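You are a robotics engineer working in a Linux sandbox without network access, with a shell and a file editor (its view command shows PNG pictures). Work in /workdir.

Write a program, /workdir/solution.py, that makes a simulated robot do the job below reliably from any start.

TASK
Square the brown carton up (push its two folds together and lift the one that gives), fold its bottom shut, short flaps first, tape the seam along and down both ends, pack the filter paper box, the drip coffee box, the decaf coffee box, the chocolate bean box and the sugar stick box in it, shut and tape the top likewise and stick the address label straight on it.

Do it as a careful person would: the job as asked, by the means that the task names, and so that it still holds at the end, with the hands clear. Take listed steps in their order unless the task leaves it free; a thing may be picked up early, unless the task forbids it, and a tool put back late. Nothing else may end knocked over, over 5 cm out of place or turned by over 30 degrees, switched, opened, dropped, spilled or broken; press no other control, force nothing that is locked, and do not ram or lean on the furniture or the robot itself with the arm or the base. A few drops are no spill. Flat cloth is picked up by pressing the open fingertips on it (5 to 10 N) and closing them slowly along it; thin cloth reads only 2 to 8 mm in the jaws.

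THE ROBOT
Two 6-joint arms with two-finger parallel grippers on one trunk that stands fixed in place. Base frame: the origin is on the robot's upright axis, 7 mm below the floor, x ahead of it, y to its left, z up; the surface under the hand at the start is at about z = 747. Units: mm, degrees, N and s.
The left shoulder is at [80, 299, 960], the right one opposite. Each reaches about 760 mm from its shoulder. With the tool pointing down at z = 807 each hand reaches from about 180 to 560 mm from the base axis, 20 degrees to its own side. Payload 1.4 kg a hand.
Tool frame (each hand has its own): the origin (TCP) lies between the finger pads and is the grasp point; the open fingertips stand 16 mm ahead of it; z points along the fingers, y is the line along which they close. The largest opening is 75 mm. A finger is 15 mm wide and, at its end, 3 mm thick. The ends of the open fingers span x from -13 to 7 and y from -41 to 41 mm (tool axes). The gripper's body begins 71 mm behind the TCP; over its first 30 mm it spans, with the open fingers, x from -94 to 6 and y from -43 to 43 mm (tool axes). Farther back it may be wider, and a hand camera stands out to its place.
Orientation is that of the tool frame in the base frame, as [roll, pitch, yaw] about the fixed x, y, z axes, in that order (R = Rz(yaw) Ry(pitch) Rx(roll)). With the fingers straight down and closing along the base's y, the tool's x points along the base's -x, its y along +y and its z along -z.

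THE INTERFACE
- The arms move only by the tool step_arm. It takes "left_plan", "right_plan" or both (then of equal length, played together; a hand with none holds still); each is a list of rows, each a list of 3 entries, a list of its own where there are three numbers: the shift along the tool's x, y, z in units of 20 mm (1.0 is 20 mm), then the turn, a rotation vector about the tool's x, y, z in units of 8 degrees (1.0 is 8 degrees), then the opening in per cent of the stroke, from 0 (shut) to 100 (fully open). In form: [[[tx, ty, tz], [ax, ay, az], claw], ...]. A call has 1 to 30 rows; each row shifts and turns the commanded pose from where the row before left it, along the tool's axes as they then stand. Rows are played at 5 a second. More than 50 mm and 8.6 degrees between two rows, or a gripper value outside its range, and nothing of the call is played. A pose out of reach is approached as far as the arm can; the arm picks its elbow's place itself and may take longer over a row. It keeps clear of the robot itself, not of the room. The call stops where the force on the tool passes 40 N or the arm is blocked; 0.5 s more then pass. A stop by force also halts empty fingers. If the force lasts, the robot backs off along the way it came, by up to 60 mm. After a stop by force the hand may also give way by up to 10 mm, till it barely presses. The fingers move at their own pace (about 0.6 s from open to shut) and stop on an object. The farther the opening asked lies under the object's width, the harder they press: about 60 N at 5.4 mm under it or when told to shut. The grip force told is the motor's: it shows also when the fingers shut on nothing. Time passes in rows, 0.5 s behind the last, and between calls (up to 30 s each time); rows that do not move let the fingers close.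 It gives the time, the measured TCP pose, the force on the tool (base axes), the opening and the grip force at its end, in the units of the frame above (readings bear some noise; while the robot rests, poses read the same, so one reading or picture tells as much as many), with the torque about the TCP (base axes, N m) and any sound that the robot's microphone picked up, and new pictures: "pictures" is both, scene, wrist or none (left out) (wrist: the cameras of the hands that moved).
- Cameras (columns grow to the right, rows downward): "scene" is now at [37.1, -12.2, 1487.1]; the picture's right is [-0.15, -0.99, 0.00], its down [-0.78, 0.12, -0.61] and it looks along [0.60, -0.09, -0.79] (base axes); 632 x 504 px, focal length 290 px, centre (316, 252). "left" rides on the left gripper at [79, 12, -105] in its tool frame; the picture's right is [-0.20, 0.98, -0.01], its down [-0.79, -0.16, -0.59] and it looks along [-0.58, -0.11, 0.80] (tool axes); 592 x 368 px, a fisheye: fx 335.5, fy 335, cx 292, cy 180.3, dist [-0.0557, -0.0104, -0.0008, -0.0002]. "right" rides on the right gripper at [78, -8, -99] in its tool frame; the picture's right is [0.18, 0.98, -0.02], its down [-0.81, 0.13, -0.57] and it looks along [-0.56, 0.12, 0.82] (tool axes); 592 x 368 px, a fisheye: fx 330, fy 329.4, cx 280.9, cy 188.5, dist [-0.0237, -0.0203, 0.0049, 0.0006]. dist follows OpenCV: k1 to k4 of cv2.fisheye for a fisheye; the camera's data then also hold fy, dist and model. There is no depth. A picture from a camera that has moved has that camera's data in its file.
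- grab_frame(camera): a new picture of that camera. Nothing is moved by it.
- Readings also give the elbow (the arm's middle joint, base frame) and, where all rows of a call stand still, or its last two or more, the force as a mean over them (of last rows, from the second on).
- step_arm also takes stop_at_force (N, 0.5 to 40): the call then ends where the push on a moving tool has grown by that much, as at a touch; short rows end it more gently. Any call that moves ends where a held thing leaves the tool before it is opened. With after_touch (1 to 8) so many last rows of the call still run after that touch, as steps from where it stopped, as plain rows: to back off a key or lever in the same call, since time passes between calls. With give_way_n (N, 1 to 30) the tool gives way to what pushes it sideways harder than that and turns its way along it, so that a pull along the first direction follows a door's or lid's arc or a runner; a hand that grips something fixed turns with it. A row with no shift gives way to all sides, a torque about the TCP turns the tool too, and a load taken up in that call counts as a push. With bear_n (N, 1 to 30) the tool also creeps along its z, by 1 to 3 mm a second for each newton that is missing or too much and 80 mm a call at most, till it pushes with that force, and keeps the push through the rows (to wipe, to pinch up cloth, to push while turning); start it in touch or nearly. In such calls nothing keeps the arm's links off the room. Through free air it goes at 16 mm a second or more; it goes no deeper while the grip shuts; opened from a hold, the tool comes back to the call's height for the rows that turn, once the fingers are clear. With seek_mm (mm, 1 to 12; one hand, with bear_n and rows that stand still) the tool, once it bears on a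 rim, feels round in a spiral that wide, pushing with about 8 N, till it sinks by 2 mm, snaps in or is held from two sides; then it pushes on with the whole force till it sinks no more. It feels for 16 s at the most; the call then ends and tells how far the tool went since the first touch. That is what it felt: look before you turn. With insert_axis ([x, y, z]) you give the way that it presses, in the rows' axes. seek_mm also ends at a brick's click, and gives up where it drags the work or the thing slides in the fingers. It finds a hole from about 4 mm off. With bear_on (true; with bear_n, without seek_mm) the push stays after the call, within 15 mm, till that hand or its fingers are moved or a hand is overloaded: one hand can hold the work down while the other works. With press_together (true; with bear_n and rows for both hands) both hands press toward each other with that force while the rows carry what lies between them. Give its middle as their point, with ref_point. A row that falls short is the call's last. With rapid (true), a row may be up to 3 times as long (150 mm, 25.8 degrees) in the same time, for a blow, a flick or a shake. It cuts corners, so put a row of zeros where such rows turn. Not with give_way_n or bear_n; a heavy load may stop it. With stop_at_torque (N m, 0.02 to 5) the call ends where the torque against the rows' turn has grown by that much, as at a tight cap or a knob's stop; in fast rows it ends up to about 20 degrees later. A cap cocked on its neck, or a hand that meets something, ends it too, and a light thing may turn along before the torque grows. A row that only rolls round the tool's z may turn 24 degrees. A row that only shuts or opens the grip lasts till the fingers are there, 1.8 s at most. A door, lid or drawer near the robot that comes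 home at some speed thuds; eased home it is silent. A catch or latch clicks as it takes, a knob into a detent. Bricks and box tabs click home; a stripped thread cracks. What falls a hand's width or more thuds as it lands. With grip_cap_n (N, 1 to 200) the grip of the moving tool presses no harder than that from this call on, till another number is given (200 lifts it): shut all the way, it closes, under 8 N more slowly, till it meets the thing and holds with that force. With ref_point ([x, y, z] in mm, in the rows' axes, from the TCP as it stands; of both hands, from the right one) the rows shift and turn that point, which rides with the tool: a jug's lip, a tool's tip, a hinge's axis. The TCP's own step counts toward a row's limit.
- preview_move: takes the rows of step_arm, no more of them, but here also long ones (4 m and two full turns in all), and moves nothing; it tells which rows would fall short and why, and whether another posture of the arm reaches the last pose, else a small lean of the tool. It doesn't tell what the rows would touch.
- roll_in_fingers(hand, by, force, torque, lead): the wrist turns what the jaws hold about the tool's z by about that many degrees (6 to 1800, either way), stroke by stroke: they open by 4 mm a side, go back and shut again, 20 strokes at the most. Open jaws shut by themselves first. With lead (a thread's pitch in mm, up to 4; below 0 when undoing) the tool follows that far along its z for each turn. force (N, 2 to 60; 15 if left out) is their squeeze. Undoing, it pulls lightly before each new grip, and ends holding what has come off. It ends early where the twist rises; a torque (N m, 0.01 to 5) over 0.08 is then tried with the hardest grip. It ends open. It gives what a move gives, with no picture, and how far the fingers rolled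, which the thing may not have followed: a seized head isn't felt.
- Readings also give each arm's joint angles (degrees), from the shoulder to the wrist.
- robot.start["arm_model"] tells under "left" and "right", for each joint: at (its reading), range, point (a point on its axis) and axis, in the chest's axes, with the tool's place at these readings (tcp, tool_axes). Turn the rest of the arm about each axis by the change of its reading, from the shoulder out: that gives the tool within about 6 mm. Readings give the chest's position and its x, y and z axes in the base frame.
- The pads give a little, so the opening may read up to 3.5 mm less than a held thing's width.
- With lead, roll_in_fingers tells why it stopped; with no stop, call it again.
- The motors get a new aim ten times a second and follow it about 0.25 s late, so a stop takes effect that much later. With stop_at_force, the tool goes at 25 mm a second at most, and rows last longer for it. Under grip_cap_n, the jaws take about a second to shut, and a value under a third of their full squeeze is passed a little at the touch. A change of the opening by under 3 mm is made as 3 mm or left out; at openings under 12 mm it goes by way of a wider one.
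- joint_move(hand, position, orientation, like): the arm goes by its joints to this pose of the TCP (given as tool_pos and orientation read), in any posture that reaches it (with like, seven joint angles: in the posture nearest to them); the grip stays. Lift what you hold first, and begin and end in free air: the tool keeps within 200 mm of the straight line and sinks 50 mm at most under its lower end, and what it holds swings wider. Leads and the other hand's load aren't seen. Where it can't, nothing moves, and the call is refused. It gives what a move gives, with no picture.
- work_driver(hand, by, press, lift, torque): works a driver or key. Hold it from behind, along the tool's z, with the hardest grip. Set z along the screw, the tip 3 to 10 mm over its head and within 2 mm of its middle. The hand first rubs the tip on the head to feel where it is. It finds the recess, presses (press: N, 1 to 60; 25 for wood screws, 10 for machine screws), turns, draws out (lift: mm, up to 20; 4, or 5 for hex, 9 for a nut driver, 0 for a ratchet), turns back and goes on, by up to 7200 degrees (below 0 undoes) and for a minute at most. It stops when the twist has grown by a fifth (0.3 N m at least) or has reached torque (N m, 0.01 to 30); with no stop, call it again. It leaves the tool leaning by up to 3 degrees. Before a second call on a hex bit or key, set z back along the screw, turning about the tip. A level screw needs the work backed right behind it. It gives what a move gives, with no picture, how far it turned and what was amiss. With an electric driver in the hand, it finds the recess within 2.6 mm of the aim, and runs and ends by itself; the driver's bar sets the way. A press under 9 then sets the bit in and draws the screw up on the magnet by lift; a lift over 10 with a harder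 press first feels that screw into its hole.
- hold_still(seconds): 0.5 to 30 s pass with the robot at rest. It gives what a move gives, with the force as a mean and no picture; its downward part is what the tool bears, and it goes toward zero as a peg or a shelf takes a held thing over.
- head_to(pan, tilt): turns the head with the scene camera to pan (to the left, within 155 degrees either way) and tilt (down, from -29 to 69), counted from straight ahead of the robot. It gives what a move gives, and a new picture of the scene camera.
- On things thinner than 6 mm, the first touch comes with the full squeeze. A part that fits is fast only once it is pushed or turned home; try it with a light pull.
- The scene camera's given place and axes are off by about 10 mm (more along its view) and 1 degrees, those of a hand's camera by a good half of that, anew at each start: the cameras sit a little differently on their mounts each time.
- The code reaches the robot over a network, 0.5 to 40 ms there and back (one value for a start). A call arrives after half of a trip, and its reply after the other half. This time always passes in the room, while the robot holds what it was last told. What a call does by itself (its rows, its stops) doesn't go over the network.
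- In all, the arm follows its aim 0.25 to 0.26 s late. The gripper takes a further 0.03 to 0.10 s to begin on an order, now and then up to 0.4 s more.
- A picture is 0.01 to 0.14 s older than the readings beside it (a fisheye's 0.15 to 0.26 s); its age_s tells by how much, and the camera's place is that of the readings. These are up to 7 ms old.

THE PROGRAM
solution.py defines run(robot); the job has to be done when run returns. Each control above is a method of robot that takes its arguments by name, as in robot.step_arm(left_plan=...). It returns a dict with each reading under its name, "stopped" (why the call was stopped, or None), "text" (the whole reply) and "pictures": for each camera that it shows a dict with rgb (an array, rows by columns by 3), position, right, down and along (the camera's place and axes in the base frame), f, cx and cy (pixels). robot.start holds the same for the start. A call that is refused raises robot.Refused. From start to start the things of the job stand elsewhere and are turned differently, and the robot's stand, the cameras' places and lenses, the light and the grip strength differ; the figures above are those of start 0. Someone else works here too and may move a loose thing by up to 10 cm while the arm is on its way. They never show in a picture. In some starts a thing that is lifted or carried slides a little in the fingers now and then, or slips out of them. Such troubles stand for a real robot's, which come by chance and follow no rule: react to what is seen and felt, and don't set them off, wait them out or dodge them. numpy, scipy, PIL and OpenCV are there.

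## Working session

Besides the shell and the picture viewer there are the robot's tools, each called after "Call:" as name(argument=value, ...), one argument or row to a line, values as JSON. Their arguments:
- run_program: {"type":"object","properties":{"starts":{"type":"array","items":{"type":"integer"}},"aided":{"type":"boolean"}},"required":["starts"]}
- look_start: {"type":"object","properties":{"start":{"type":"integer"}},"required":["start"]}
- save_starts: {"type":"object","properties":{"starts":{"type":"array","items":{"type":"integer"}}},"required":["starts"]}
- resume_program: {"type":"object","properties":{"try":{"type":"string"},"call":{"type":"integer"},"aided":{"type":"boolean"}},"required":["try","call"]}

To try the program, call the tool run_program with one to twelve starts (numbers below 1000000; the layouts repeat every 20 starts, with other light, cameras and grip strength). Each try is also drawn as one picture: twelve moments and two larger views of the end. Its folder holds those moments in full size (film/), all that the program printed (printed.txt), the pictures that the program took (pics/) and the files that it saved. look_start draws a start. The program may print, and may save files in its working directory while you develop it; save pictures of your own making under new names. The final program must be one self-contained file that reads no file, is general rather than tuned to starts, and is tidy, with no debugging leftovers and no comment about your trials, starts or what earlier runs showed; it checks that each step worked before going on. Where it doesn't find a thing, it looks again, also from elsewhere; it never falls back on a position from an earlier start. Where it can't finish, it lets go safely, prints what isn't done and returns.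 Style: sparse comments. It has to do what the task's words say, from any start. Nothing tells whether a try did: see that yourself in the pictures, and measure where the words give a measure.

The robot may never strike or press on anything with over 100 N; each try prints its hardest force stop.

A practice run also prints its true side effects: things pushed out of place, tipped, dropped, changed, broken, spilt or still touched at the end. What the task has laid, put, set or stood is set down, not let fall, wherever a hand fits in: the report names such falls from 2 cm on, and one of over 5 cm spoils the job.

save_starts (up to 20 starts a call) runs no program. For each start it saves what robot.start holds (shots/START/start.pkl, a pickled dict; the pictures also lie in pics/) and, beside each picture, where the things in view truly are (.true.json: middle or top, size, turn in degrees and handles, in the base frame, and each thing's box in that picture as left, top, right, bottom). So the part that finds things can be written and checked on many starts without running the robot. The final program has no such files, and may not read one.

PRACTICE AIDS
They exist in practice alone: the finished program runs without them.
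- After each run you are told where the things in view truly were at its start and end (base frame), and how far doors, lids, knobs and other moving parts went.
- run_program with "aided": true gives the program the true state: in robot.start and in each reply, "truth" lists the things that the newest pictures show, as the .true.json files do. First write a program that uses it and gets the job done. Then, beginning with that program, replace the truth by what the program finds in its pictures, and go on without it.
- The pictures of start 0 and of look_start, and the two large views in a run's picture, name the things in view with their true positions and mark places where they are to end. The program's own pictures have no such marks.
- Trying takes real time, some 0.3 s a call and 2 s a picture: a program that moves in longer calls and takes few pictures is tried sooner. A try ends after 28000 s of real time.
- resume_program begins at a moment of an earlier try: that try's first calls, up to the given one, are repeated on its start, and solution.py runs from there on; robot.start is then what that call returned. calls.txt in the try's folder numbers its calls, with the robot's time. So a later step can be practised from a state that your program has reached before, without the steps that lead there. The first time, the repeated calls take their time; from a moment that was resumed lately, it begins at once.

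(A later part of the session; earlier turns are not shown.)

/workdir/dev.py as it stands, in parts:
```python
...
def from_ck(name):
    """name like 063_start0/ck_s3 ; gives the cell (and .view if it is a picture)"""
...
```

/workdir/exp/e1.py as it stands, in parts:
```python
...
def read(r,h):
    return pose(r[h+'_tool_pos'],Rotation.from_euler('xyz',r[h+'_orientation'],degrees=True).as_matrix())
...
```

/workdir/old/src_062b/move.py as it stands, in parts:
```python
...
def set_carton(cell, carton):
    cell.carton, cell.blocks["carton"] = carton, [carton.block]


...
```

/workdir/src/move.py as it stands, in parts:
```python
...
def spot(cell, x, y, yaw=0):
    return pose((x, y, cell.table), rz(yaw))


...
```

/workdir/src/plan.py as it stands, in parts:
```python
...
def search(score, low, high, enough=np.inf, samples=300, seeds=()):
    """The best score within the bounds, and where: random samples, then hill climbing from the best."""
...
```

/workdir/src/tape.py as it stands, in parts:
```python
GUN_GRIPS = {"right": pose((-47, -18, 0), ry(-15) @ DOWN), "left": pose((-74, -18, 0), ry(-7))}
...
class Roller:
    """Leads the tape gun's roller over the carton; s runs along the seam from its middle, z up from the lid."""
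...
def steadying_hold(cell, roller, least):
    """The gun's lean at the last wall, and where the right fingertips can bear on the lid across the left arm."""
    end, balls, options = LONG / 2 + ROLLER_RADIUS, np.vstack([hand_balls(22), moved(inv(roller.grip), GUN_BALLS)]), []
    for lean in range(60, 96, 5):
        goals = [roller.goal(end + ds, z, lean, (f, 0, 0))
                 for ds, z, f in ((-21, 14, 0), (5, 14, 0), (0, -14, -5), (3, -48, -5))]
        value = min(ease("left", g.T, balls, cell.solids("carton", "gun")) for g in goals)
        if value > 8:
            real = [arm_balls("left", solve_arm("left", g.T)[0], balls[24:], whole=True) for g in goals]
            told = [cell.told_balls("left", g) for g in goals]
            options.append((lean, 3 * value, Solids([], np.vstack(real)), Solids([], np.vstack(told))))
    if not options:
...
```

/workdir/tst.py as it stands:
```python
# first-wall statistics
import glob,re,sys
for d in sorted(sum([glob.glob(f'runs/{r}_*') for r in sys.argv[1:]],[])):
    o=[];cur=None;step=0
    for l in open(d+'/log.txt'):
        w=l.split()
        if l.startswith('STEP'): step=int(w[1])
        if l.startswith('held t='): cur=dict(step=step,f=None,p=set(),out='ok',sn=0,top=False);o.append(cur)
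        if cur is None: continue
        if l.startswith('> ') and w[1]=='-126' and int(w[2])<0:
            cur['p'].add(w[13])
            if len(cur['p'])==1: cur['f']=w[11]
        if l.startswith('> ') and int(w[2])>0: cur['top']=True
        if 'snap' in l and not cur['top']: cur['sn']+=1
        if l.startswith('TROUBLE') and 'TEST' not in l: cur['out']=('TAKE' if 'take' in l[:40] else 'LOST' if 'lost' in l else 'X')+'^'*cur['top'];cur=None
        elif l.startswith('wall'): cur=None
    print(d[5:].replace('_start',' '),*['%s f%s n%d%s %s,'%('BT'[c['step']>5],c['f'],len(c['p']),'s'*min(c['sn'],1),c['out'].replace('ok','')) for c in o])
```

```bash
cd /workdir && cat dev.py | head -60; cat ed.py; cat dryall.sh dsum; grep -h steady runs/08[01]_*/log.txt | sort | awk '{print $2,$3}' | tr '\n' ';'
```

```text
import sys,pickle,json,glob,os
for f in open('/workdir/src/ORDER').read().split():
    exec(open(f'/workdir/src/{f}.py').read())
from PIL import Image
np.set_printoptions(precision=2,suppress=True,linewidth=200)
def load(png):
    d=json.load(open(png[:-4]+'.json'));d['rgb']=np.array(Image.open(png).convert('RGB'));return View(d)
def tile(ims,cols,out='/workdir/v/a.png'):
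    h=max(i.shape[0] for i in ims);w=max(i.shape[1] for i in ims)
    cols=min(cols,len(ims))
    W=np.zeros((h*((len(ims)+cols-1)//cols),w*cols,3),np.uint8)
    for k,i in enumerate(ims):
        if i.ndim==2:i=np.dstack([i]*3)
        W[(k//cols)*h:(k//cols)*h+i.shape[0],(k%cols)*w:(k%cols)*w+i.shape[1]]=i
    Image.fromarray(W).save(out)

def note(*a): print(*a)
class FakeRobot:
    def __init__(s,n): s.start=pickle.load(open(f'/workdir/shots/{n}/start.pkl','rb'))
def load_views(f):
    out=[]
    for d in pickle.load(open(f,'rb')):
        v=View.__new__(View);v.__dict__.update(d);out.append(v)
    return out
def true_things(s):
    return {t['name']:t for c in ('scene','left','right') for t in json.load(open(f'/workdir/shots/{s}/pics/000_{c}.true.json'))['things']}

def ortho(v,F,xr,yr,z,s=3,grid=20):
    X,Y=np.meshgrid(np.arange(xr[0],xr[1],1/s),np.arange(yr[1],yr[0],-1/s))
    P=apply(F,np.dstack([X,Y,np.full_like(X,z)]))
    uv=v.project(P).astype(np.float32)
    im=cv2.remap(v.rgb,uv[...,0],uv[...,1],cv2.INTER_CUBIC)
    im=(255*(im/255.)**0.7).astype(np.uint8)
    if grid:
        for x in range(-(-xr[0]//grid)*grid,xr[1],grid):
            cv2.putText(im,str(x),(int((x-xr[0])*s)-10,10),0,0.35,(255,255,0))
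            for y in range(-(-yr[0]//grid)*grid,yr[1],grid):
                cv2.circle(im,(int((x-xr[0])*s),int((yr[1]-y)*s)),1,(0,255,0),-1)
                cv2.putText(im,str(y),(0,int((yr[1]-y)*s)+4),0,0.35,(255,255,0))
    return im
def use_cal(s):
    d=pickle.load(open(f'/workdir/cal/{s}.pkl','rb'))
    for h in HANDS: ZERO[h],_,FOOTING[h]=d[h]
    return d
def layout(s,boxes=True):
    K=json.load(open(f'/workdir/cal/{s}_truth.json'))
    if isinstance(K,list): K={t['name']:t for t in K}
    K={**true_things(s),**K}
    tp=lambda n:pose(K[n]['centre'],rz(K[n]['yaw']))
    c=Cell.__new__(Cell);c.table=min(t['foot_top_z'][0] for n,t in K.items() if n.endswith('box'))
    c.blocks={'trunk':TRUNK,'table':[Block(pose((600,0,c.table-50)),(1400,3000,100))]}
    for n,t in K.items():
        if n.endswith('box') and boxes: c.blocks[n]=[Block(tp(n),t['size'])]
    c.gun_home=tp('red tape gun');c.blocks['gun']=gun_blocks(c.gun_home)
    c.blocks['feeder']=[Block(tp('address label')@pose((0,20,-37)),(120,145,75))]
    k=K['brown carton inside'];c.flat=pose((*k['top'][:2],c.table),rz(k['yaw']+90))@pose((44.5,0,0))
    if boxes: c.blocks['carton']=[Block(c.flat@pose((0,-75,6)),(253,372,12))]
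    c.K=K;return c
def from_ck(name):
    """name like 063_start0/ck_s3 ; gives the cell (and .view if it is a picture)"""
def sub(p,*pairs):
    p='/workdir/'+(p if '/' in p or '.' in p else 'src/%s.py'%p);s=open(p).read()
    for a,b in zip(pairs[::2],pairs[1::2]):
        assert a in s,a
        s=s.replace(a,b)
    open(p,'w').write(s)
def put(p,name,text):
    import re
    p='/workdir/'+(p if '/' in p or '.' in p else 'src/%s.py'%p);s=open(p).read()
    m=re.search(r'^(def|class) %s\b.*?(?=^\S|\Z)'%name,s,re.S|re.M)
    assert m,name
    s=s[:m.start()]+(text.strip('\n')+'\n\n\n' if text else '')+s[m.end():]
    open(p,'w').write(s.rstrip('\n')+'\n')
#!/bin/bash
cd /workdir; cat $(for f in $(cat src/ORDER); do echo src/$f.py; done) exp/common.py exp/full.py > /tmp/full.py
echo ${@:-$(seq 0 19)} | tr ' ' '\n' | OMP_NUM_THREADS=1 OPENBLAS_NUM_THREADS=1 SOL=/tmp/full.py xargs -P2 -I{} sh -c 'python3 dry.py $((1000+{})) > /tmp/dryout{}.txt 2>&1'
#!/bin/bash
for n in "$@"; do f=/tmp/dry_start$n/log.txt; echo -n "$n $(grep -h ^table $f | cut -c7-): "; grep -E 'TROUBLE|edge|tight|GAVE|END' $f | sed -E 's/:[0-9]+//g; s/ +/ /g; s/STEP 11 //; s/ call.*//' | grep -vE 'TROUBLE (moved|slipped)' | uniq | cut -c1-110 | tr '\n' '|'; grep -B3 Error /tmp/dryout$((n-1000)).txt; echo; done
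-21 95;1 65;10 60;11 60;14 60;14 80;17 60;18 60;18 60;19 65;19 65;20 60;21 60;24 65;26 65;27 65;27 65;29 70;35 70;37 75;37 80;38 70;38 70;38 90;39 70;39 70;39 85;40 70;40 70;40 80;40 80;40 85;40 95;40 95;41 95;42 75;42 80;43 80;43 80;43 90;43 95;43 95;43 95;43 95;44 80;44 80;44 80;44 80;44 85;44 95;44 95;44 95;44 95;44 95;44 95;44 95;44 95;44 95;45 85;45 90;45 95;45 95;45 95;45 95;45 95;45 95;45 95;45 95;45 95;45 95;45 95;46 95;46 95;47 95;48 95;48 95;48 95;49 95;8 95;
```

```bash
cd /workdir && cat src/move.py && sed -n 60,80p dev.py && cat > t1.py <<'E'
exec(open('dev.py').read())
src=open('src/tape.py').read()
import re
f=re.search(r'def steadying_hold.*?(?=\n\n\n)',src,re.S).group(0)
c=from_ck('081_start248/ck_s5')
out=[]
def note(*a): out.append('%d'%a[1])
for at in [(462,135,-2),(470,125,-4),(455,140,1),(475,115,-4),(485,100,-6),(462,135,-6)]:
    c.carton.place=spot(c,*at);set_carton(c,c.carton);out.clear()
    for L in (70,75,80,85,90,95):
        exec(f.replace('range(60, 96, 5)','[%d]'%L));n=len(out)
        steadying_hold(c,Roller(c,GUN_GRIPS['left']),28)
        if len(out)==n: out.append('--')
    print(at,*out)
E
time python3 t1.py
```

```text
BENCH, FOLDING, SEALING = (462, 135, -2), (460, 115, 5), (485, 100, -6)


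def spot(cell, x, y, yaw=0):
    return pose((x, y, cell.table), rz(yaw))


def together(cell, stages, **kw):
    return cell.move({h: [stage[h] for stage in stages] for h in HANDS}, **kw)


def carton_path(before, after, steps):
    """Poses of the carton's body on its way, each with the angle that it has rolled over its far lower edge."""
    rolled, way = after.turns - before.turns, []
    A, B = before.place @ pose((rolled * after.height, 0, 0)), after.place @ pose((-rolled * before.height, 0, 0))
    for s in np.linspace(0, 1, steps + 1):
        lift, angle = rolled * np.interp(s, (0, 0.55, 0.75), (8, 10, 14 if after.turns == 1 else 1)), 90 * rolled * s
        edge = blend(A, B, min(1, s + 0.6 * rolled * s)) @ pose((0, 0, lift), ry(angle))
        way.append((edge @ inv(A) @ before.body, angle))
    return [(before.body, 0)] + way + [(after.body, 90 * rolled)]


def fist_on(hand, after, v, K, angle, off=0):
    """A fist on an end wall, level enough not to skid. Set off from each other, the fists keep a loose carton square."""
    s, facing = side(hand), axes(UP, x=np.cross(K[:3, 1], UP))
    x, z, spun = {1: (10 * s, -35, 52), 2: (52, 11, 32), 3: (-8, 39, 40)}[after.turns]
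    spin = v[2] - s * min(angle, spun)
    return tip(apply(K, (x, s * (LONG / 2 + off), z)), facing @ rz(s * v[0]) @ rx(s * v[1]) @ axes((0, -s, 0), x=UP) @ rz(spin))


def fist_plan(cell, hand, before, after):
    fist, solids, path = hand_balls(0), cell.solids("carton"), carton_path(before, after, 3)
    marks = path + [(*path[0], 22), (*path[-1], 22)]

    def score(v):
        wall = Solids([Block(before.body, (400, LONG, 400))]).room(moved(fist_on(hand, after, v, *path[0]), fist[10:]))
        room = [ease(hand, fist_on(hand, after, v, *mark), fist, solids) for mark in marks]
        return min(20, 4 * wall, *room) - abs(v[0] - 20) / 3 - abs(v[1] - 3) / 3

    value, v = search(score, (5, -5, -180), (58, 13, 180), 18, 90)
    note('  fist', hand, round(value), v.round())
    if value < -15:
        raise Trouble("the %s hand cannot get at the carton's end" % hand)
    return v


def move_carton(cell, after):
    """Slides the carton, or gives it a quarter roll, between both fists."""
    before, force = cell.carton, 6 + len(cell.packed)
    pull = 0.3 * len(cell.packed) * unit(after.place[:3, 3] - before.place[:3, 3] + UP / 1000)
    styles, path = {h: fist_plan(cell, h, before, after) for h in HANDS}, carton_path(before, after, 10)

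    def stage(mark, off=0, push=0, pull=0):
        return {h: Goal(fist_on(h, after, styles[h], *mark, off), 0, pull - push * side(h) * mark[0][:3, 1]) for h in HANDS}

    for h in HANDS:
        cell.travel(h, stage(path[0], 22)[h].T, 0)
    confirm_carton(cell)
    cell.settle(*HANDS)
    together(cell, [stage(path[0]), stage(path[0], 0, force)], speed=40, dwell=2)
    together(cell, [stage(mark, 0, force, pull) for mark in path[:-1]], speed=50, dwell=2)
    show(cell, 'moved')
    together(cell, [stage(path[-1], 0, force, -UP)], speed=30, dwell=2)
    together(cell, [stage(path[-1]), stage(path[-1], 22)], speed=40)
    show(cell, '>let go')
    set_carton(cell, after)


def roll_carton(cell, turns):
    """Rolls the carton on, away from the robot, till it has made so many quarter turns."""
    def room(after):
        outline = moved(inv(carton.body), carton.block.balls(50))
        return min(cell.solids("carton", "table").room(moved(K, outline)) for K, _ in carton_path(carton, after, 6)[2:])

    for _ in range(6):
        cell.rest()
        carton = see_carton(cell, (0, -1, 1))
        if carton.turns >= turns:
            break
        places = [spot(cell, *(BENCH if carton.turns else FOLDING)) @ pose((-back, 0, 0)) for back in (0, 30, 60)]
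        move_carton(cell, best_of([carton.at(place, 1) for place in places], room, 12))
    if carton.turns != turns:
        raise Trouble("the carton does not come to stand the right way up")


def to_bench(cell, where=BENCH, good=lambda: False):
    bench, slack = spot(cell, *where), (15, 4, 15) if where == FOLDING else (9, 3, 15)
    for attempt in range(4):
        cell.rest()
        carton = see_carton(cell)
        if attempt == 3 or np.all(np.less((*gap(carton.place, bench), abs(carton.shear)), slack)) or good():
            return
        move_carton(cell, carton.at(bench))
    """name like 063_start0/ck_s3 ; gives the cell (and .view if it is a picture)"""
    os.environ['DRY']=os.environ['KEEP']='1';d=os.getcwd();os.chdir('/tmp/dry_start0')
    if 'back_' not in globals(): exec(open('/workdir/exp/common.py').read().replace("LOG=open('log.txt','w')","LOG=sys.stdout"),globals())
    os.chdir(d)
    if not name: return
    class F(FakeRobot):
        r={}
        def put(s,*a):pass
    c,x=resumed(F(0),(name if name[0]=='/' else '/workdir/runs/'+name)+'.pkl')
    if 'view' in x: c.view=x['view'];c.view.rgb=cv2.imdecode(x['png'],1);c.view.white=c.white[c.view.camera]
    return c
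def why(c,h,T,balls,skip=()):
    q,m=solve_arm(h,T);B=arm_balls(h,q,balls);W=arm_balls(h,q,balls,True)
    g={n:Solids(bl).gaps(B) for n,bl in c.blocks.items() if n not in skip}
    n=min(g,key=lambda n:g[n].min());i=g[n].argmin()
    print(q.round(),round(m),n,round(g[n].min()),i,(B[i]-(0,0,c.table,0)).round(),T[:3,2].round(2),'self',round(Solids([],W[-6:]).room(W[:len(balls)])))
IMS=[]
def spy(size=260,only=None):
    """draw every match() into IMS"""
    global match
    M=match
(462, 135, -2) 22 31 36 40 44 47
(470, 125, -4) 23 32 39 43 47 50
(455, 140, 1) 22 30 34 37 42 45
(475, 115, -4) 26 36 40 44 50 51
(485, 100, -6) 30 40 45 48 51 50
(462, 135, -6) 19 29 36 42 45 42
real	0m25.530s
user	0m25.612s
sys	0m0.056s
```

```bash
cd /workdir && for a in "080 16 5" "081 270 5" "081 5 9"; do ./tl $a | sed 's/|-45,12.*//; s/ f-\?[0-9]*//g'; echo; done; python3 tst.py 080 081 | head -70
```

```text
-134,-48:-2 3 0 r0 x3|-126,-48*:2 2 0 r0|-126,-30*:1 -4 -2 r1|-126,-14*:0 -5 -3 r1|-126,-52*:1 1 2 r2|-126,-30*:0 -5 -4 r2|-126,-14*:0 -5 -4 r2|-128,-5:-4 0 3 r2|-126,20:-2 -1 1 r2|-85,20:-5 -2 -3 r2|SNAP|-95,12*:-1 -3 0 r3|-72,12*:-7 1 0 r4 x3|-50,12*:0 1 0 r5|-99,12*:4 -1 0 r7 x3|-72,12*:-3 2 0 r8 x4|-50,12*:4 1 0 r9

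-134,-48:-1 0 -3 r0|-126,-48*:1 0 -1 r0 x2|-126,-30*:0 0 -1 r1|-126,-14*:0 -1 0 r2|-128,-5:-1 1 5 r2|-126,20:0 2 4 r2|-82,20:1 -1 -1 r2|-92,12*:5 -3 0 r2|-72,12*:-9 -1 0 r2 x2|-50,12*:-7 -2 0 r2|SNAP|-96,12*:3 -1 0 r4 x3|-72,12*:-2 0 0 r5 x4|-50,12*:3 1 0 r6|-100,12*:1 -1 0 r8 x4|-72,12*:-6 1 0 r9 x4|-50,12*:3 1 0 r10
|the tape gun is not where it was
|the right hand missed the tape g
|the tape gun is not where it was
|the right hand missed the tape g


-134,-48:2 -1 4 r0 x3|-126,-48*:0 -1 3 r1 x2|-126,-30*:0 -4 0 r1|-126,-14*:0 -4 -1 r1|SNAP|-126,-52*:1 -1 2 r3|SNAP|-126,-30*:0 -4 1 r4|-126,-14*:0 -5 0 r4|SNAP|-126,-56*:0 -6 -4 r6 x6|SNAP|-126,-30*:0 0 6 r8 x6|-126,-14*:0 -4 -1 r8 x4|SNAP|the tape does not take on the ca
|-134,-48:2 -1 2 r0 x3|-126,-48*:1 -1 3 r1 x2|-126,-30*:0 -6 -1 r1 x2|-126,-14*:0 -4 -1 r1|SNAP|-126,-52*:1 0 2 r3|SNAP|-126,-30*:0 -3 1 r4|-126,-14*:1 -3 -1 r5|SNAP|-126,-56*:1 -5 -1 r7|-126,-30*:0 -6 -2 r7|-126,-14*:0 -5 -1 r7 x3|SNAP|the tape does not take on the ca
|stopped in row 6 (right hand): t
|-134,-48:1 -3 3 r0 x3|-126,-48*:1 -3 4 r0 x2|-126,-30*:0 -1 6 r1 x6|-126,-14*:0 -6 1 r1 x5|-126,-52*:0 -7 -1 r2 x6|-126,-30*:0 -4 4 r4 x6|-126,-14*:0 -4 3 r4 x6|-128,-5:2 -1 8 r4 x3|-126,20:3 -6 1 r4 x2|-81,20:2 -8 -3 r4|-91,12*:4 -6 0 r4|-72,12*:-9 -6 0 r4|-50,12*:-8 -4 0 r4 x2|-95,12*:3 -5 0 r4 x3|-72,12*:-5 -3 0 r6 x4|-50,12*:0 -2 0 r7
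|SNAP|-134,-48:-1 -1 2 r0 x5|-126,-48*:1 -3 1 r0 x2|-126,-30*:0 -5 2 r0 x4|-126,-14*:0 -1 4 r0|-126,-52*:0 1 3 r1 x4|-126,-30*:1 -5 0 r1 x5|-126,-14*:0 -1 6 r1 x5|-126,-56*:0 -3 1 r1|-126,-30*:0 -5 1 r1 x5|-126,-14*:0 0 7 r1 x6|SNAP|the tape does not take on the ca


080 16 B f3 n2 , T f5 n1 ,
080 19 B f10 n3 TAKE, B f12 n1 ,
080 220 B f8 n1 ,
080 222 B f9 n1 , T f10 n1 ,
080 233 B f8 n1 ,
080 234 B f7 n2 , T f4 n1 ,
080 237 B f8 n1 , T f9 n1 ,
080 241
080 244 B f7 n2 , T f9 n1 ,
080 248 B f8 n1 ,
080 251 B f7 n1 , T f8 n1 ,
080 5 B f9 n1 ,
081 19 B f10 n1 , T f14 n3s TAKE,
081 220 B f6 n3 TAKE^,
081 233 B f8 n2 , B f8 n1 ,
081 241 B f8 n1 ,
081 248 B f8 n1 , B f9 n1 ,
081 262 B f11 n1 ,
081 263 B f7 n1 , B f9 n1 , T f14 n1 LOST^, T f15 n3s TAKE, T f10 n3s TAKE,
081 266 B f10 n1 , B f8 n1 ,
081 267
081 270 B f9 n1 ,
081 274 B f9 n1 TAKE^, B f10 n1 ,
081 5 B f9 n2 , T f6 n3s TAKE, T f10 n3s TAKE, T f10 n2 , T f12 n3s TAKE,
```

```bash
cd /workdir && grep -hE '^long ' runs/08[01]_*/log.txt runs/079_*/log.txt | sed -E 's/t=[0-9]+ //; s/[lr]\[[^]]*\] //g; s/F\[[^]]*\] o[0-9]+ //g; s/C\[[^]]*\] y[^ ]* t[^ ]* //; s/long //' | awk '{print}' | cut -c1-90 | sed -E 's/[bt][lr][a-z]*=-?[0-9]+ //g' | sort -t' ' -k3,3 | tr '\n' '|' | cut -c1-3500; echo; T=1 W=170 ./lg 081 263 4 4 | grep -E '^(>a|long|TROU)' | sed -E 's/t=[0-9]+ //; s/F\[[^]]*\] o[0-9]+ //g' | head -30
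```

```text
e[-1 1 -1] e[0 0 1]  bbf=91 bw=92 fbf=90 lbf=98 rbf=101 |e[0 2 -1] e[1 1 0]  bbf=91 bw=93 fbf=90 lbf=99 rbf=101 |e[1 0 -1] e[3 0 2]  bbf=91 bw=92 fbf=90 lbf=99 rbf=101 |e[1 2 -1] e[3 2 0]  bbf=90 btf=90 bw=88 fbf=90 ftf=90 rbf=90 rtf=90 |e[2 0 -1] e[1 -1 1]  bbf=91 bw=92 fbf=90 lbf=98 rbf=100 |e[2 1 -1] e[0 -2 1]  bbf=91 bw=92 fbf=90 lbf=97 rbf=100 |e[2 1 -1] e[0 1 0]  bbf=91 bw=92 fbf=91 lbf=98 rbf=101 |e[2 1 -1] e[1 -1 1]  bbf=91 bw=92 fbf=90 lbf=99 rbf=101 |e[2 2 -1] e[1 2 0]  bbf=91 bw=92 fbf=91 lbf=99 rbf=101 |e[2 2 -1] e[2 0 0]  bbf=91 bw=92 fbf=91 lbf=100 rbf=100 |e[3 2 -1] e[1 2 0]  bbf=91 bw=92 fbf=90 lbf=98 rbf=100 |e[4 0 -1] e[0 0 1]  bbf=91 bw=92 fbf=90 lbf=97 rbf=101 |e[4 2 -1] e[3 2 0]  bbf=90 btf=90 bw=89 fbf=90 ftf=90 ltf=90 rtf=90 |e[5 0 -1] e[0 2 0]  bbf=90 btf=90 bw=89 fbf=90 ftf=90 ltf=90 rbf=90 rtf=90 |e[5 0 -1] e[1 1 1]  bbf=91 bw=92 fbf=91 lbf=98 rbf=101 |e[-5 7 -20] e[-29 -31 -68]  bbf=90 btf=14 bw=90 fbf=90 ltf=84 rbf=90 rtf=78 |e[-4 9 -22] e[-26 -27 -62]  bbf=90 btf=15 bw=88 fbf=90 ltf=88 rbf=90 rtf=70 |e[-7 7 -22] e[-27 -30 -64]  bbf=90 btf=15 bw=90 fbf=90 ltf=85 rbf=90 rtf=78 |e[-8 7 -23] e[-27 -30 -64]  bbf=90 btf=16 bw=90 fbf=90 ltf=85 rbf=90 rtf=79 |e[-8 7 -24] e[-27 -28 -62]  bbf=90 btf=15 bw=90 fbf=90 ltf=85 rbf=90 rtf=79 |e[-6 9 -25] e[-27 -27 -66]  bbf=90 btf=18 bw=88 fbf=90 ltf=90 rbf=90 rtf=74 |e[-7 7 -25] e[-28 -27 -62]  bbf=90 btf=16 bw=88 fbf=90 ltf=89 rbf=90 rtf=72 |e[-5 9 -26] e[-30 -30 -68]  bbf=90 btf=16 bw=88 fbf=90 ltf=91 rbf=90 rtf=71 |e[-7 9 -27] e[-29 -27 -66]  bbf=90 btf=15 bw=88 fbf=90 ltf=92 rbf=90 rtf=70 |e[12 2 -2] e[-4 0 -10]  bbf=31 bw=88 fbf=90 lbf=90 rbf=100 |e[23 4 -2] e[-3 -2 -4]  bbf=31 btf=-3 bw=90 fbf=90 lbf=90 rbf=100 |e[-1 1 0] e[-2 2 0]  bbf=91 bw=92 fbf=91 lbf=98 rbf=101 |e[-2 -1 0] e[-2 2 0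]  bbf=90 btf=90 bw=88 fbf=90 ftf=90 ltf=90 rtf=90 |e[-3 1 0] e[7 -5 1]  bbf=91 bw=92 fbf=90 lbf=98 rbf=101 |e[0 -1 0] e[0 1 0]  bbf=91 bw=92 fbf=91 lbf=98 rbf=101 |e[0 0 0] e[2 0 2]  bbf=91 bw=92 fbf=90 lbf=97 rbf=101 |e[0 0 0] e[2 2 2]  bbf=90 btf=90 bw=88 fbf=90 ftf=90 ltf=90 rtf=90 |e[0 1 0] e[2 -1 2]  bbf=91 bw=92 fbf=91 lbf=99 rbf=101 |e[0 3 0] e[1 -1 2]  bbf=91 bw=92 fbf=90 lbf=99 rbf=100 |e[1 -1 0] e[3 -1 1]  bbf=90 btf=90 bw=88 fbf=90 ftf=90 ltf=90 rtf=90 |e[1 1 0] e[-1 -1 1]  bbf=91 bw=92 fbf=90 lbf=100 rbf=101 |e[1 2 0] e[0 0 1]  bbf=91 bw=92 fbf=90 lbf=98 rbf=100 |e[2 -1 0] e[0 1 1]  bbf=91 bw=92 fbf=90 lbf=98 rbf=100 |e[2 -1 0] e[1 1 1]  bbf=91 bw=92 fbf=90 lbf=98 rbf=100 |e[2 0 0] e[1 1 1]  bbf=90 bw=92 fbf=90 lbf=90 rbf=99 |e[2 2 0] e[3 -1 1]  bbf=91 bw=92 fbf=91 lbf=99 rbf=101 |e[3 0 0] e[1 1 1]  bbf=91 bw=92 fbf=91 lbf=98 rbf=100 |e[3 1 0] e[3 1 2]  bbf=90 btf=90 bw=88 fbf=90 ftf=90 ltf=90 rtf=90 |e[3 2 0] e[2 -2 2]  bbf=91 bw=92 fbf=91 lbf=100 rbf=101 |e[3 2 0] e[2 1 1]  bbf=91 bw=91 fbf=91 ftf=3 lbf=99 rbf=101 |e[4 2 0] e[2 0 2]  bbf=90 btf=90 bw=88 fbf=90 ftf=90 ltf=90 rtf=90 |e[5 -1 0] e[-1 2 1]  bbf=90 btf=90 bw=88 fbf=90 ftf=90 rbf=90 rtf=90 |e[8 0 0] e[1 -3 1]  bbf=91 bw=92 fbf=90 lbf=99 rbf=101 |e[9 -1 0] e[1 0 1]  bbf=90 btf=90 bw=88 fbf=90 ftf=90 ltf=90 rbf=90 rtf=90 |e[4 -3 10] e[-29 -29 -64]  bbf=90 btf=18 bw=88 ltf=87 rbf=90 rtf=75 |e[-8 -2 12] e[3 1 1]  bbf=90 btf=90 bw=88 ftf=31 ltf=90 rbf=90 rtf=90 |e[-1 -1 16] e[3 -4 2]  bbf=90 btf=90 bw=89 ftf=20 ltf=90 rbf=90 rtf=90 |e[-2 -1 17] e[2 0 1]  bbf=90 btf=90 bw=89 ftf=20 ltf=90 rbf=90 rtf=90 |e[-3 -5 1] e[1 0 2]  bbf=90 btf=90 bw=89 fbf=90 ftf=90 ltf=90 rtf=90 |e[0 2 1] e[0 -1 1]  bbf=91 bw=92 fbf=91 lbf=

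>a10 x[0 0 0 0] lag[] l[531 134 992] e[0 0 1] r[378 96 982] e[-1 2 -1] C[381 104 873] y-80 t90 bbf=10 bw=90 fbf=9 lbf=99 rbf=101 
>a20 x[0 0 0 0] lag[] l[521 135 989] e[0 1 0] r[386 101 981] e[-3 5 0] C[384 109 873] y-79 t90 bbf=19 bw=92 fbf=13 lbf=99 rbf=101 
>a30 x[0 0 0 0] lag[] l[519 134 988] e[7 2 2] r[395 103 977] e[-4 6 0] C[385 109 873] y-79 t90 bbf=20 bw=92 fbf=23 lbf=99 rbf=101 
>a40 x[0 0 -0.3 0] lag[] l[513 133 985] e[9 3 4] r[403 104 972] e[-3 6 0] C[384 109 873] y-79 t90 bbf=28 bw=92 fbf=35 lbf=99 rbf=101 
>a40 x[0 0 -1.1 -0.2] lag[] l[511 133 984] e[6 3 3] r[403 104 972] e[-3 6 0] C[384 109 873] y-79 t90 bbf=31 bw=92 fbf=35 lbf=99 rbf=101 
>a50 x[0 0 -1.1 -0.2] lag[] l[499 131 974] e[1 1 -1] r[410 106 966] e[-4 6 0] C[384 109 873] y-79 t90 bbf=49 bw=92 fbf=46 lbf=99 rbf=101 
>a62 x[0 0 -0.7 -0.1] lag[] l[495 130 966] e[5 1 1] r[421 104 957] e[-1 4 1] C[384 109 873] y-79 t90 bbf=59 bw=92 fbf=61 lbf=99 rbf=101 
>a75 x[0 0 -0.7 -0.1] lag[] l[492 126 957] e[7 -1 4] r[429 102 946] e[1 1 -1] C[384 109 873] y-79 t90 bbf=70 bw=92 fbf=76 lbf=99 rbf=101 
long l[492 128 938] e[10 1 2] r[433 101 933] e[2 -1 1] C[384 109 873] y-79 t90 bbf=91 bw=92 fbf=91 lbf=99 rbf=101 
```

```bash
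cd /workdir && grep -hE '^short ' runs/08[01]_*/log.txt | grep -E 'lbf=1[0-9][0-9]' | python3 -c "
import sys,re,numpy as np
for l in sys.stdin:
    e=[np.linalg.norm(np.array(x.split(),float)) for x in re.findall(r' e\[([^]]*)\]',l)]
    print('%d %d'%tuple(e),*re.findall(r'[lr]bf=(\d+)',l),end=' | ')
"; echo; grep -n "def find_carton_in" -A48 src/see.py; grep -n "def see_carton" -A40 src/see.py
```

```text
9 7 165 169 | 4 5 167 169 | 9 8 163 169 | 6 7 166 169 | 5 5 166 169 | 5 7 167 169 | 6 6 165 169 | 8 8 165 169 | 8 9 164 169 | 5 11 166 169 | 5 6 166 169 | 5 7 165 169 | 44 9 134 169 | 6 6 165 169 | 6 6 165 169 | 7 7 164 169 | 7 7 166 169 | 5 7 167 168 | 5 7 166 169 | 13 6 162 168 | 45 4 125 167 | 11 7 163 169 | 
337:def find_carton_in(cell, view, rolls=(0,)):
338-    """Its outline is much the same however it is rolled; the lit top tells these apart."""
339-    known, fits = cell.carton, []
340-    for n in rolls:
341-        for reach in (25, 130) * (0 <= known.turns + n <= 3):
342-            quality, shading, carton = fit_carton(cell, view, known.at(known.place, n), reach)
343-            if quality > 0.6:
344-                fits.append((quality + shading - 0.15 * abs(n), carton))
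345-            if quality > 0.82:
346-                break
347-    return max(fits, key=lambda fit: fit[0], default=(0, None))[1]
348-
349-
350-def glances(cell):
351-    """Pictures to search in: as things stand, with the hands out of the way, then from elsewhere."""
352-    yield cell.look()
353-    cell.rest()
354-    for gaze in ((0, 56), (25, 48), (-25, 48)):
355-        yield cell.look(gaze=gaze)
356-    for hand in HANDS:
357-        if not cell.holding[hand]:
358-            for T in (chain(hand, vec(*q))[-1] for q in (SURVEY[4], SURVEY[-1])):
359-                if ease(hand, T, hand_balls(STROKE), cell.solids(beside=hand)) > 15:
360-                    cell.travel(hand, T, STROKE, dwell=2)
361-                    yield cell.look(hand)
362-            cell.rest(hand)
363-
364-
365-def look_for(cell, name, finder, *args):
366-    for view in glances(cell):
367-        found = finder(cell, view, *args)
368-        if found is not None:
369-            return found
370-    raise Trouble("the %s is nowhere to be seen" % name)
371-
372-
373-def alike(expected, found, within=12):
374-    return found is not None and gap(expected, found)[0] < within and abs(wrap(heading(found) - heading(expected), 180)) < within
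375-
376-
377-def confirm(cell, name, place, seen_there):
378-    """The arms may hinder a last look, so a place that a clear look has since borne out is not doubted again."""
379-    if not seen_there and not alike(place, cell.doubted, 4):
380-        cell.doubted = place
381-        raise Trouble("the %s is not where it was" % name)
382-
383-
384-def set_carton(cell, carton):
385-    cell.carton, cell.blocks["carton"] = carton, [carton.block]
388:def see_carton(cell, rolls=(0,)):
389-    set_carton(cell, look_for(cell, "carton", find_carton_in, rolls))
390-    return cell.carton
391-
392-
393-def confirm_carton(cell):
394-    if cell.carton is None:
395-        return confirm(cell, "carton", cell.flat, alike(cell.flat, find_flat_in(cell, cell.look())))
396-    found = find_carton_in(cell, cell.look())
397-    confirm(cell, "carton", cell.carton.place, alike(cell.carton.place, found and found.place))
398-
399-
400-def box_weights(cell, view, name, box, margin):
401-    """For a box's whole outline, lit or in shadow, within the margin of its guessed place."""
402-    inside, around = (view.cover([Block(box.T, box.size + (m, m, 0)).corners()]) for m in (0, margin))
403-    sheet = view.cover([b.balls(60)[:, :3] for b in cell.blocks.get("sheet", []) if ahead(view, b)], 8)
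404-    own, covered, unsure = coloured(view, name), hidden(cell, view), sheet & (name == "filter paper box")
405-    if name == "filter paper box":
406-        own = (np.abs(view.tint) < 0.22 + 0.1 * (view.light > 1.6)) & ((view.tint / view.white[2]).real < 0.15) & ~covered | own & inside
407-    parts = blobs(opened(own & (inside & ~unsure | around & ~sheet & (cell.inland(ground(cell, view)) > 20)), 3), inside.sum() / 40)
408-    return np.select([opened(bare(view), 5) > 0, filled(view, parts and [cv2.convexHull(np.vstack(parts))]), own & inside, covered],
409-                     [-1, 1, 0.2, 0], -0.2)
410-
411-
412-def close_look(cell, name, point):
413-    """A picture from the nearer hand, with nothing between its camera and the point."""
414-    hand, solids = HANDS[int(point[1] < 0)], cell.solids(name)
415-    bearing = math.degrees(math.atan2(*(point - foot(hand))[1::-1]))
416-
417-    def eye(v):
418-        R = slant(bearing + v[0], v[1], bearing + v[0])
419-        return pose(point - v[2] * R @ unit(vec(-0.5, 0, 0.87)), R)
420-
421-    def tool(v):
422-        return eye(v) @ pose(-cell.arms[hand].mount[:3, 3])
423-
424-    def score(v):
425-        sight = solids.room(np.c_[np.linspace(point, eye(v)[:3, 3], 9)[2:], np.zeros(7)])
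426-        return 3 * min(ease(hand, tool(v), hand_balls(STROKE), solids), 25) + min(sight, 45) - abs(v[1] + 10) / 3 - abs(v[2] - 280) / 10
427-
428-    cell.travel(hand, tool(search(score, (-60, -25, 240), (60, 35, 340), 117, 60, [(0, -10, 280)])[1]), STROKE, dwell=2)
```

```bash
cd /workdir && grep -HE -B5 -A2 '^short .*lbf=(134|125)' runs/08[01]_*/log.txt | sed -E 's/runs.//; s/.log.txt//; s/F\[[^]]*\] o[0-9]+ //g' | cut -c1-200; grep -hE -B3 '^short .*lbf=162' runs/08[01]_*/log.txt | sed -E 's/F\[[^]]*\] o[0-9]+ //g'; grep -hE '^short .*lbf=16[3-7]' runs/08[01]_*/log.txt | sed -E 's/.* C/C/' | cut -c1-70 | head -8
```

```text
081_start233-flap -90.0 25 [16. 12.  0.]
081_start233-short t=333 l[432 205 962] e[4 5 1] r[479 11 963] e[9 -8 2]  C[391  90 867] y-79 t90 bw=85 lbf=35 rbf=33 
081_start233-carton@176 1 [459. 108.] 9 off [ 5. -2.] 4 shear -5 [30. -1.] err [-1.  6.] -1 tilt 90
081_start233-flap 90.0 25 [16. 12.  0.]
081_start233-flap -90.0 25 [16. 12.  0.]
081_start233:short t=370 l[452 196 915] e[23 -7 37] r[481 2 876] e[-2 -9 -2]  C[394  80 867] y-77 t90 bw=87 fbf=10 lbf=134 rbf=169 
081_start233-carton@188 1 [468. 100.] 14 off [ 8. -9.] 5 shear 0 [90. -2.] err [-0.  1.] 0 tilt 90
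081_start233-carton@189 1 [469. 100.] 14 off [ 1. -0.] 0 shear 0 [90. -2.] err [0. 0.] 0 tilt 90
--
081_start274-flap -90.0 25 [16. 12.  0.]
081_start274-short t=308 l[447 210 961] e[3 5 5] r[486 14 960] e[11 -8 3]  C[402  96 864] y-82 t90 bw=84 lbf=33 rbf=30 
081_start274-carton@164 1 [467. 113.] 5 off [ 3. -1.] 2 shear -8 [23. -2.] err [-3. 10.] -1 tilt 90
081_start274-flap 90.0 24 [21. 12.  0.]
081_start274-flap -90.0 25 [16. 12.  0.]
081_start274:short t=346 l[464 207 915] e[19 -4 41] r[478 13 871] e[-4 -1 -2]  C[403  98 864] y-81 t90 bw=87 fbf=5 lbf=125 rbf=167 
081_start274-carton@177 1 [476. 110.] 10 off [ 9. -4.] 6 shear 0 [90. -3.] err [-2.  4.] 1 tilt 90
081_start274-carton@178 1 [476. 110.] 10 off [-0.  0.] 0 shear 0 [90. -3.] err [-3.  4.] 1 tilt 90
carton@180 1 [458. 101.] 9 off [ 3. -4.] 3 shear -5 [30. -2.] err [-3. 10.] 0 tilt 90
flap 90.0 25 [16. 12.  0.]
flap -90.0 25 [16. 12.  0.]
short t=372 l[439 195 885] e[10 -3 9] r[475 0 875] e[-5 -4 -1]  C[392  76 867] y-78 t90 bw=87 lbf=162 rbf=168 
C[393  94 864] y-79 t90 bw=89 fbf=-4 lbf=165 rbf=169 
C[388  92 876] y-77 t90 bw=91 fbf=-4 lbf=167 rbf=169 
C[395  88 864] y-78 t90 bw=88 fbf=-4 lbf=163 rbf=169 
C[390  91 875] y-78 t90 bw=90 fbf=-5 lbf=166 rbf=169 
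C[386  91 867] y-79 t90 bw=91 fbf=-4 lbf=166 rbf=169 
C[396  95 857] y-81 t90 bw=91 fbf=-3 lbf=167 rbf=169 
C[392  89 866] y-77 t90 bw=90 fbf=-5 lbf=165 rbf=169 
C[393  93 872] y-76 t90 bw=90 fbf=-5 lbf=165 rbf=169 
```

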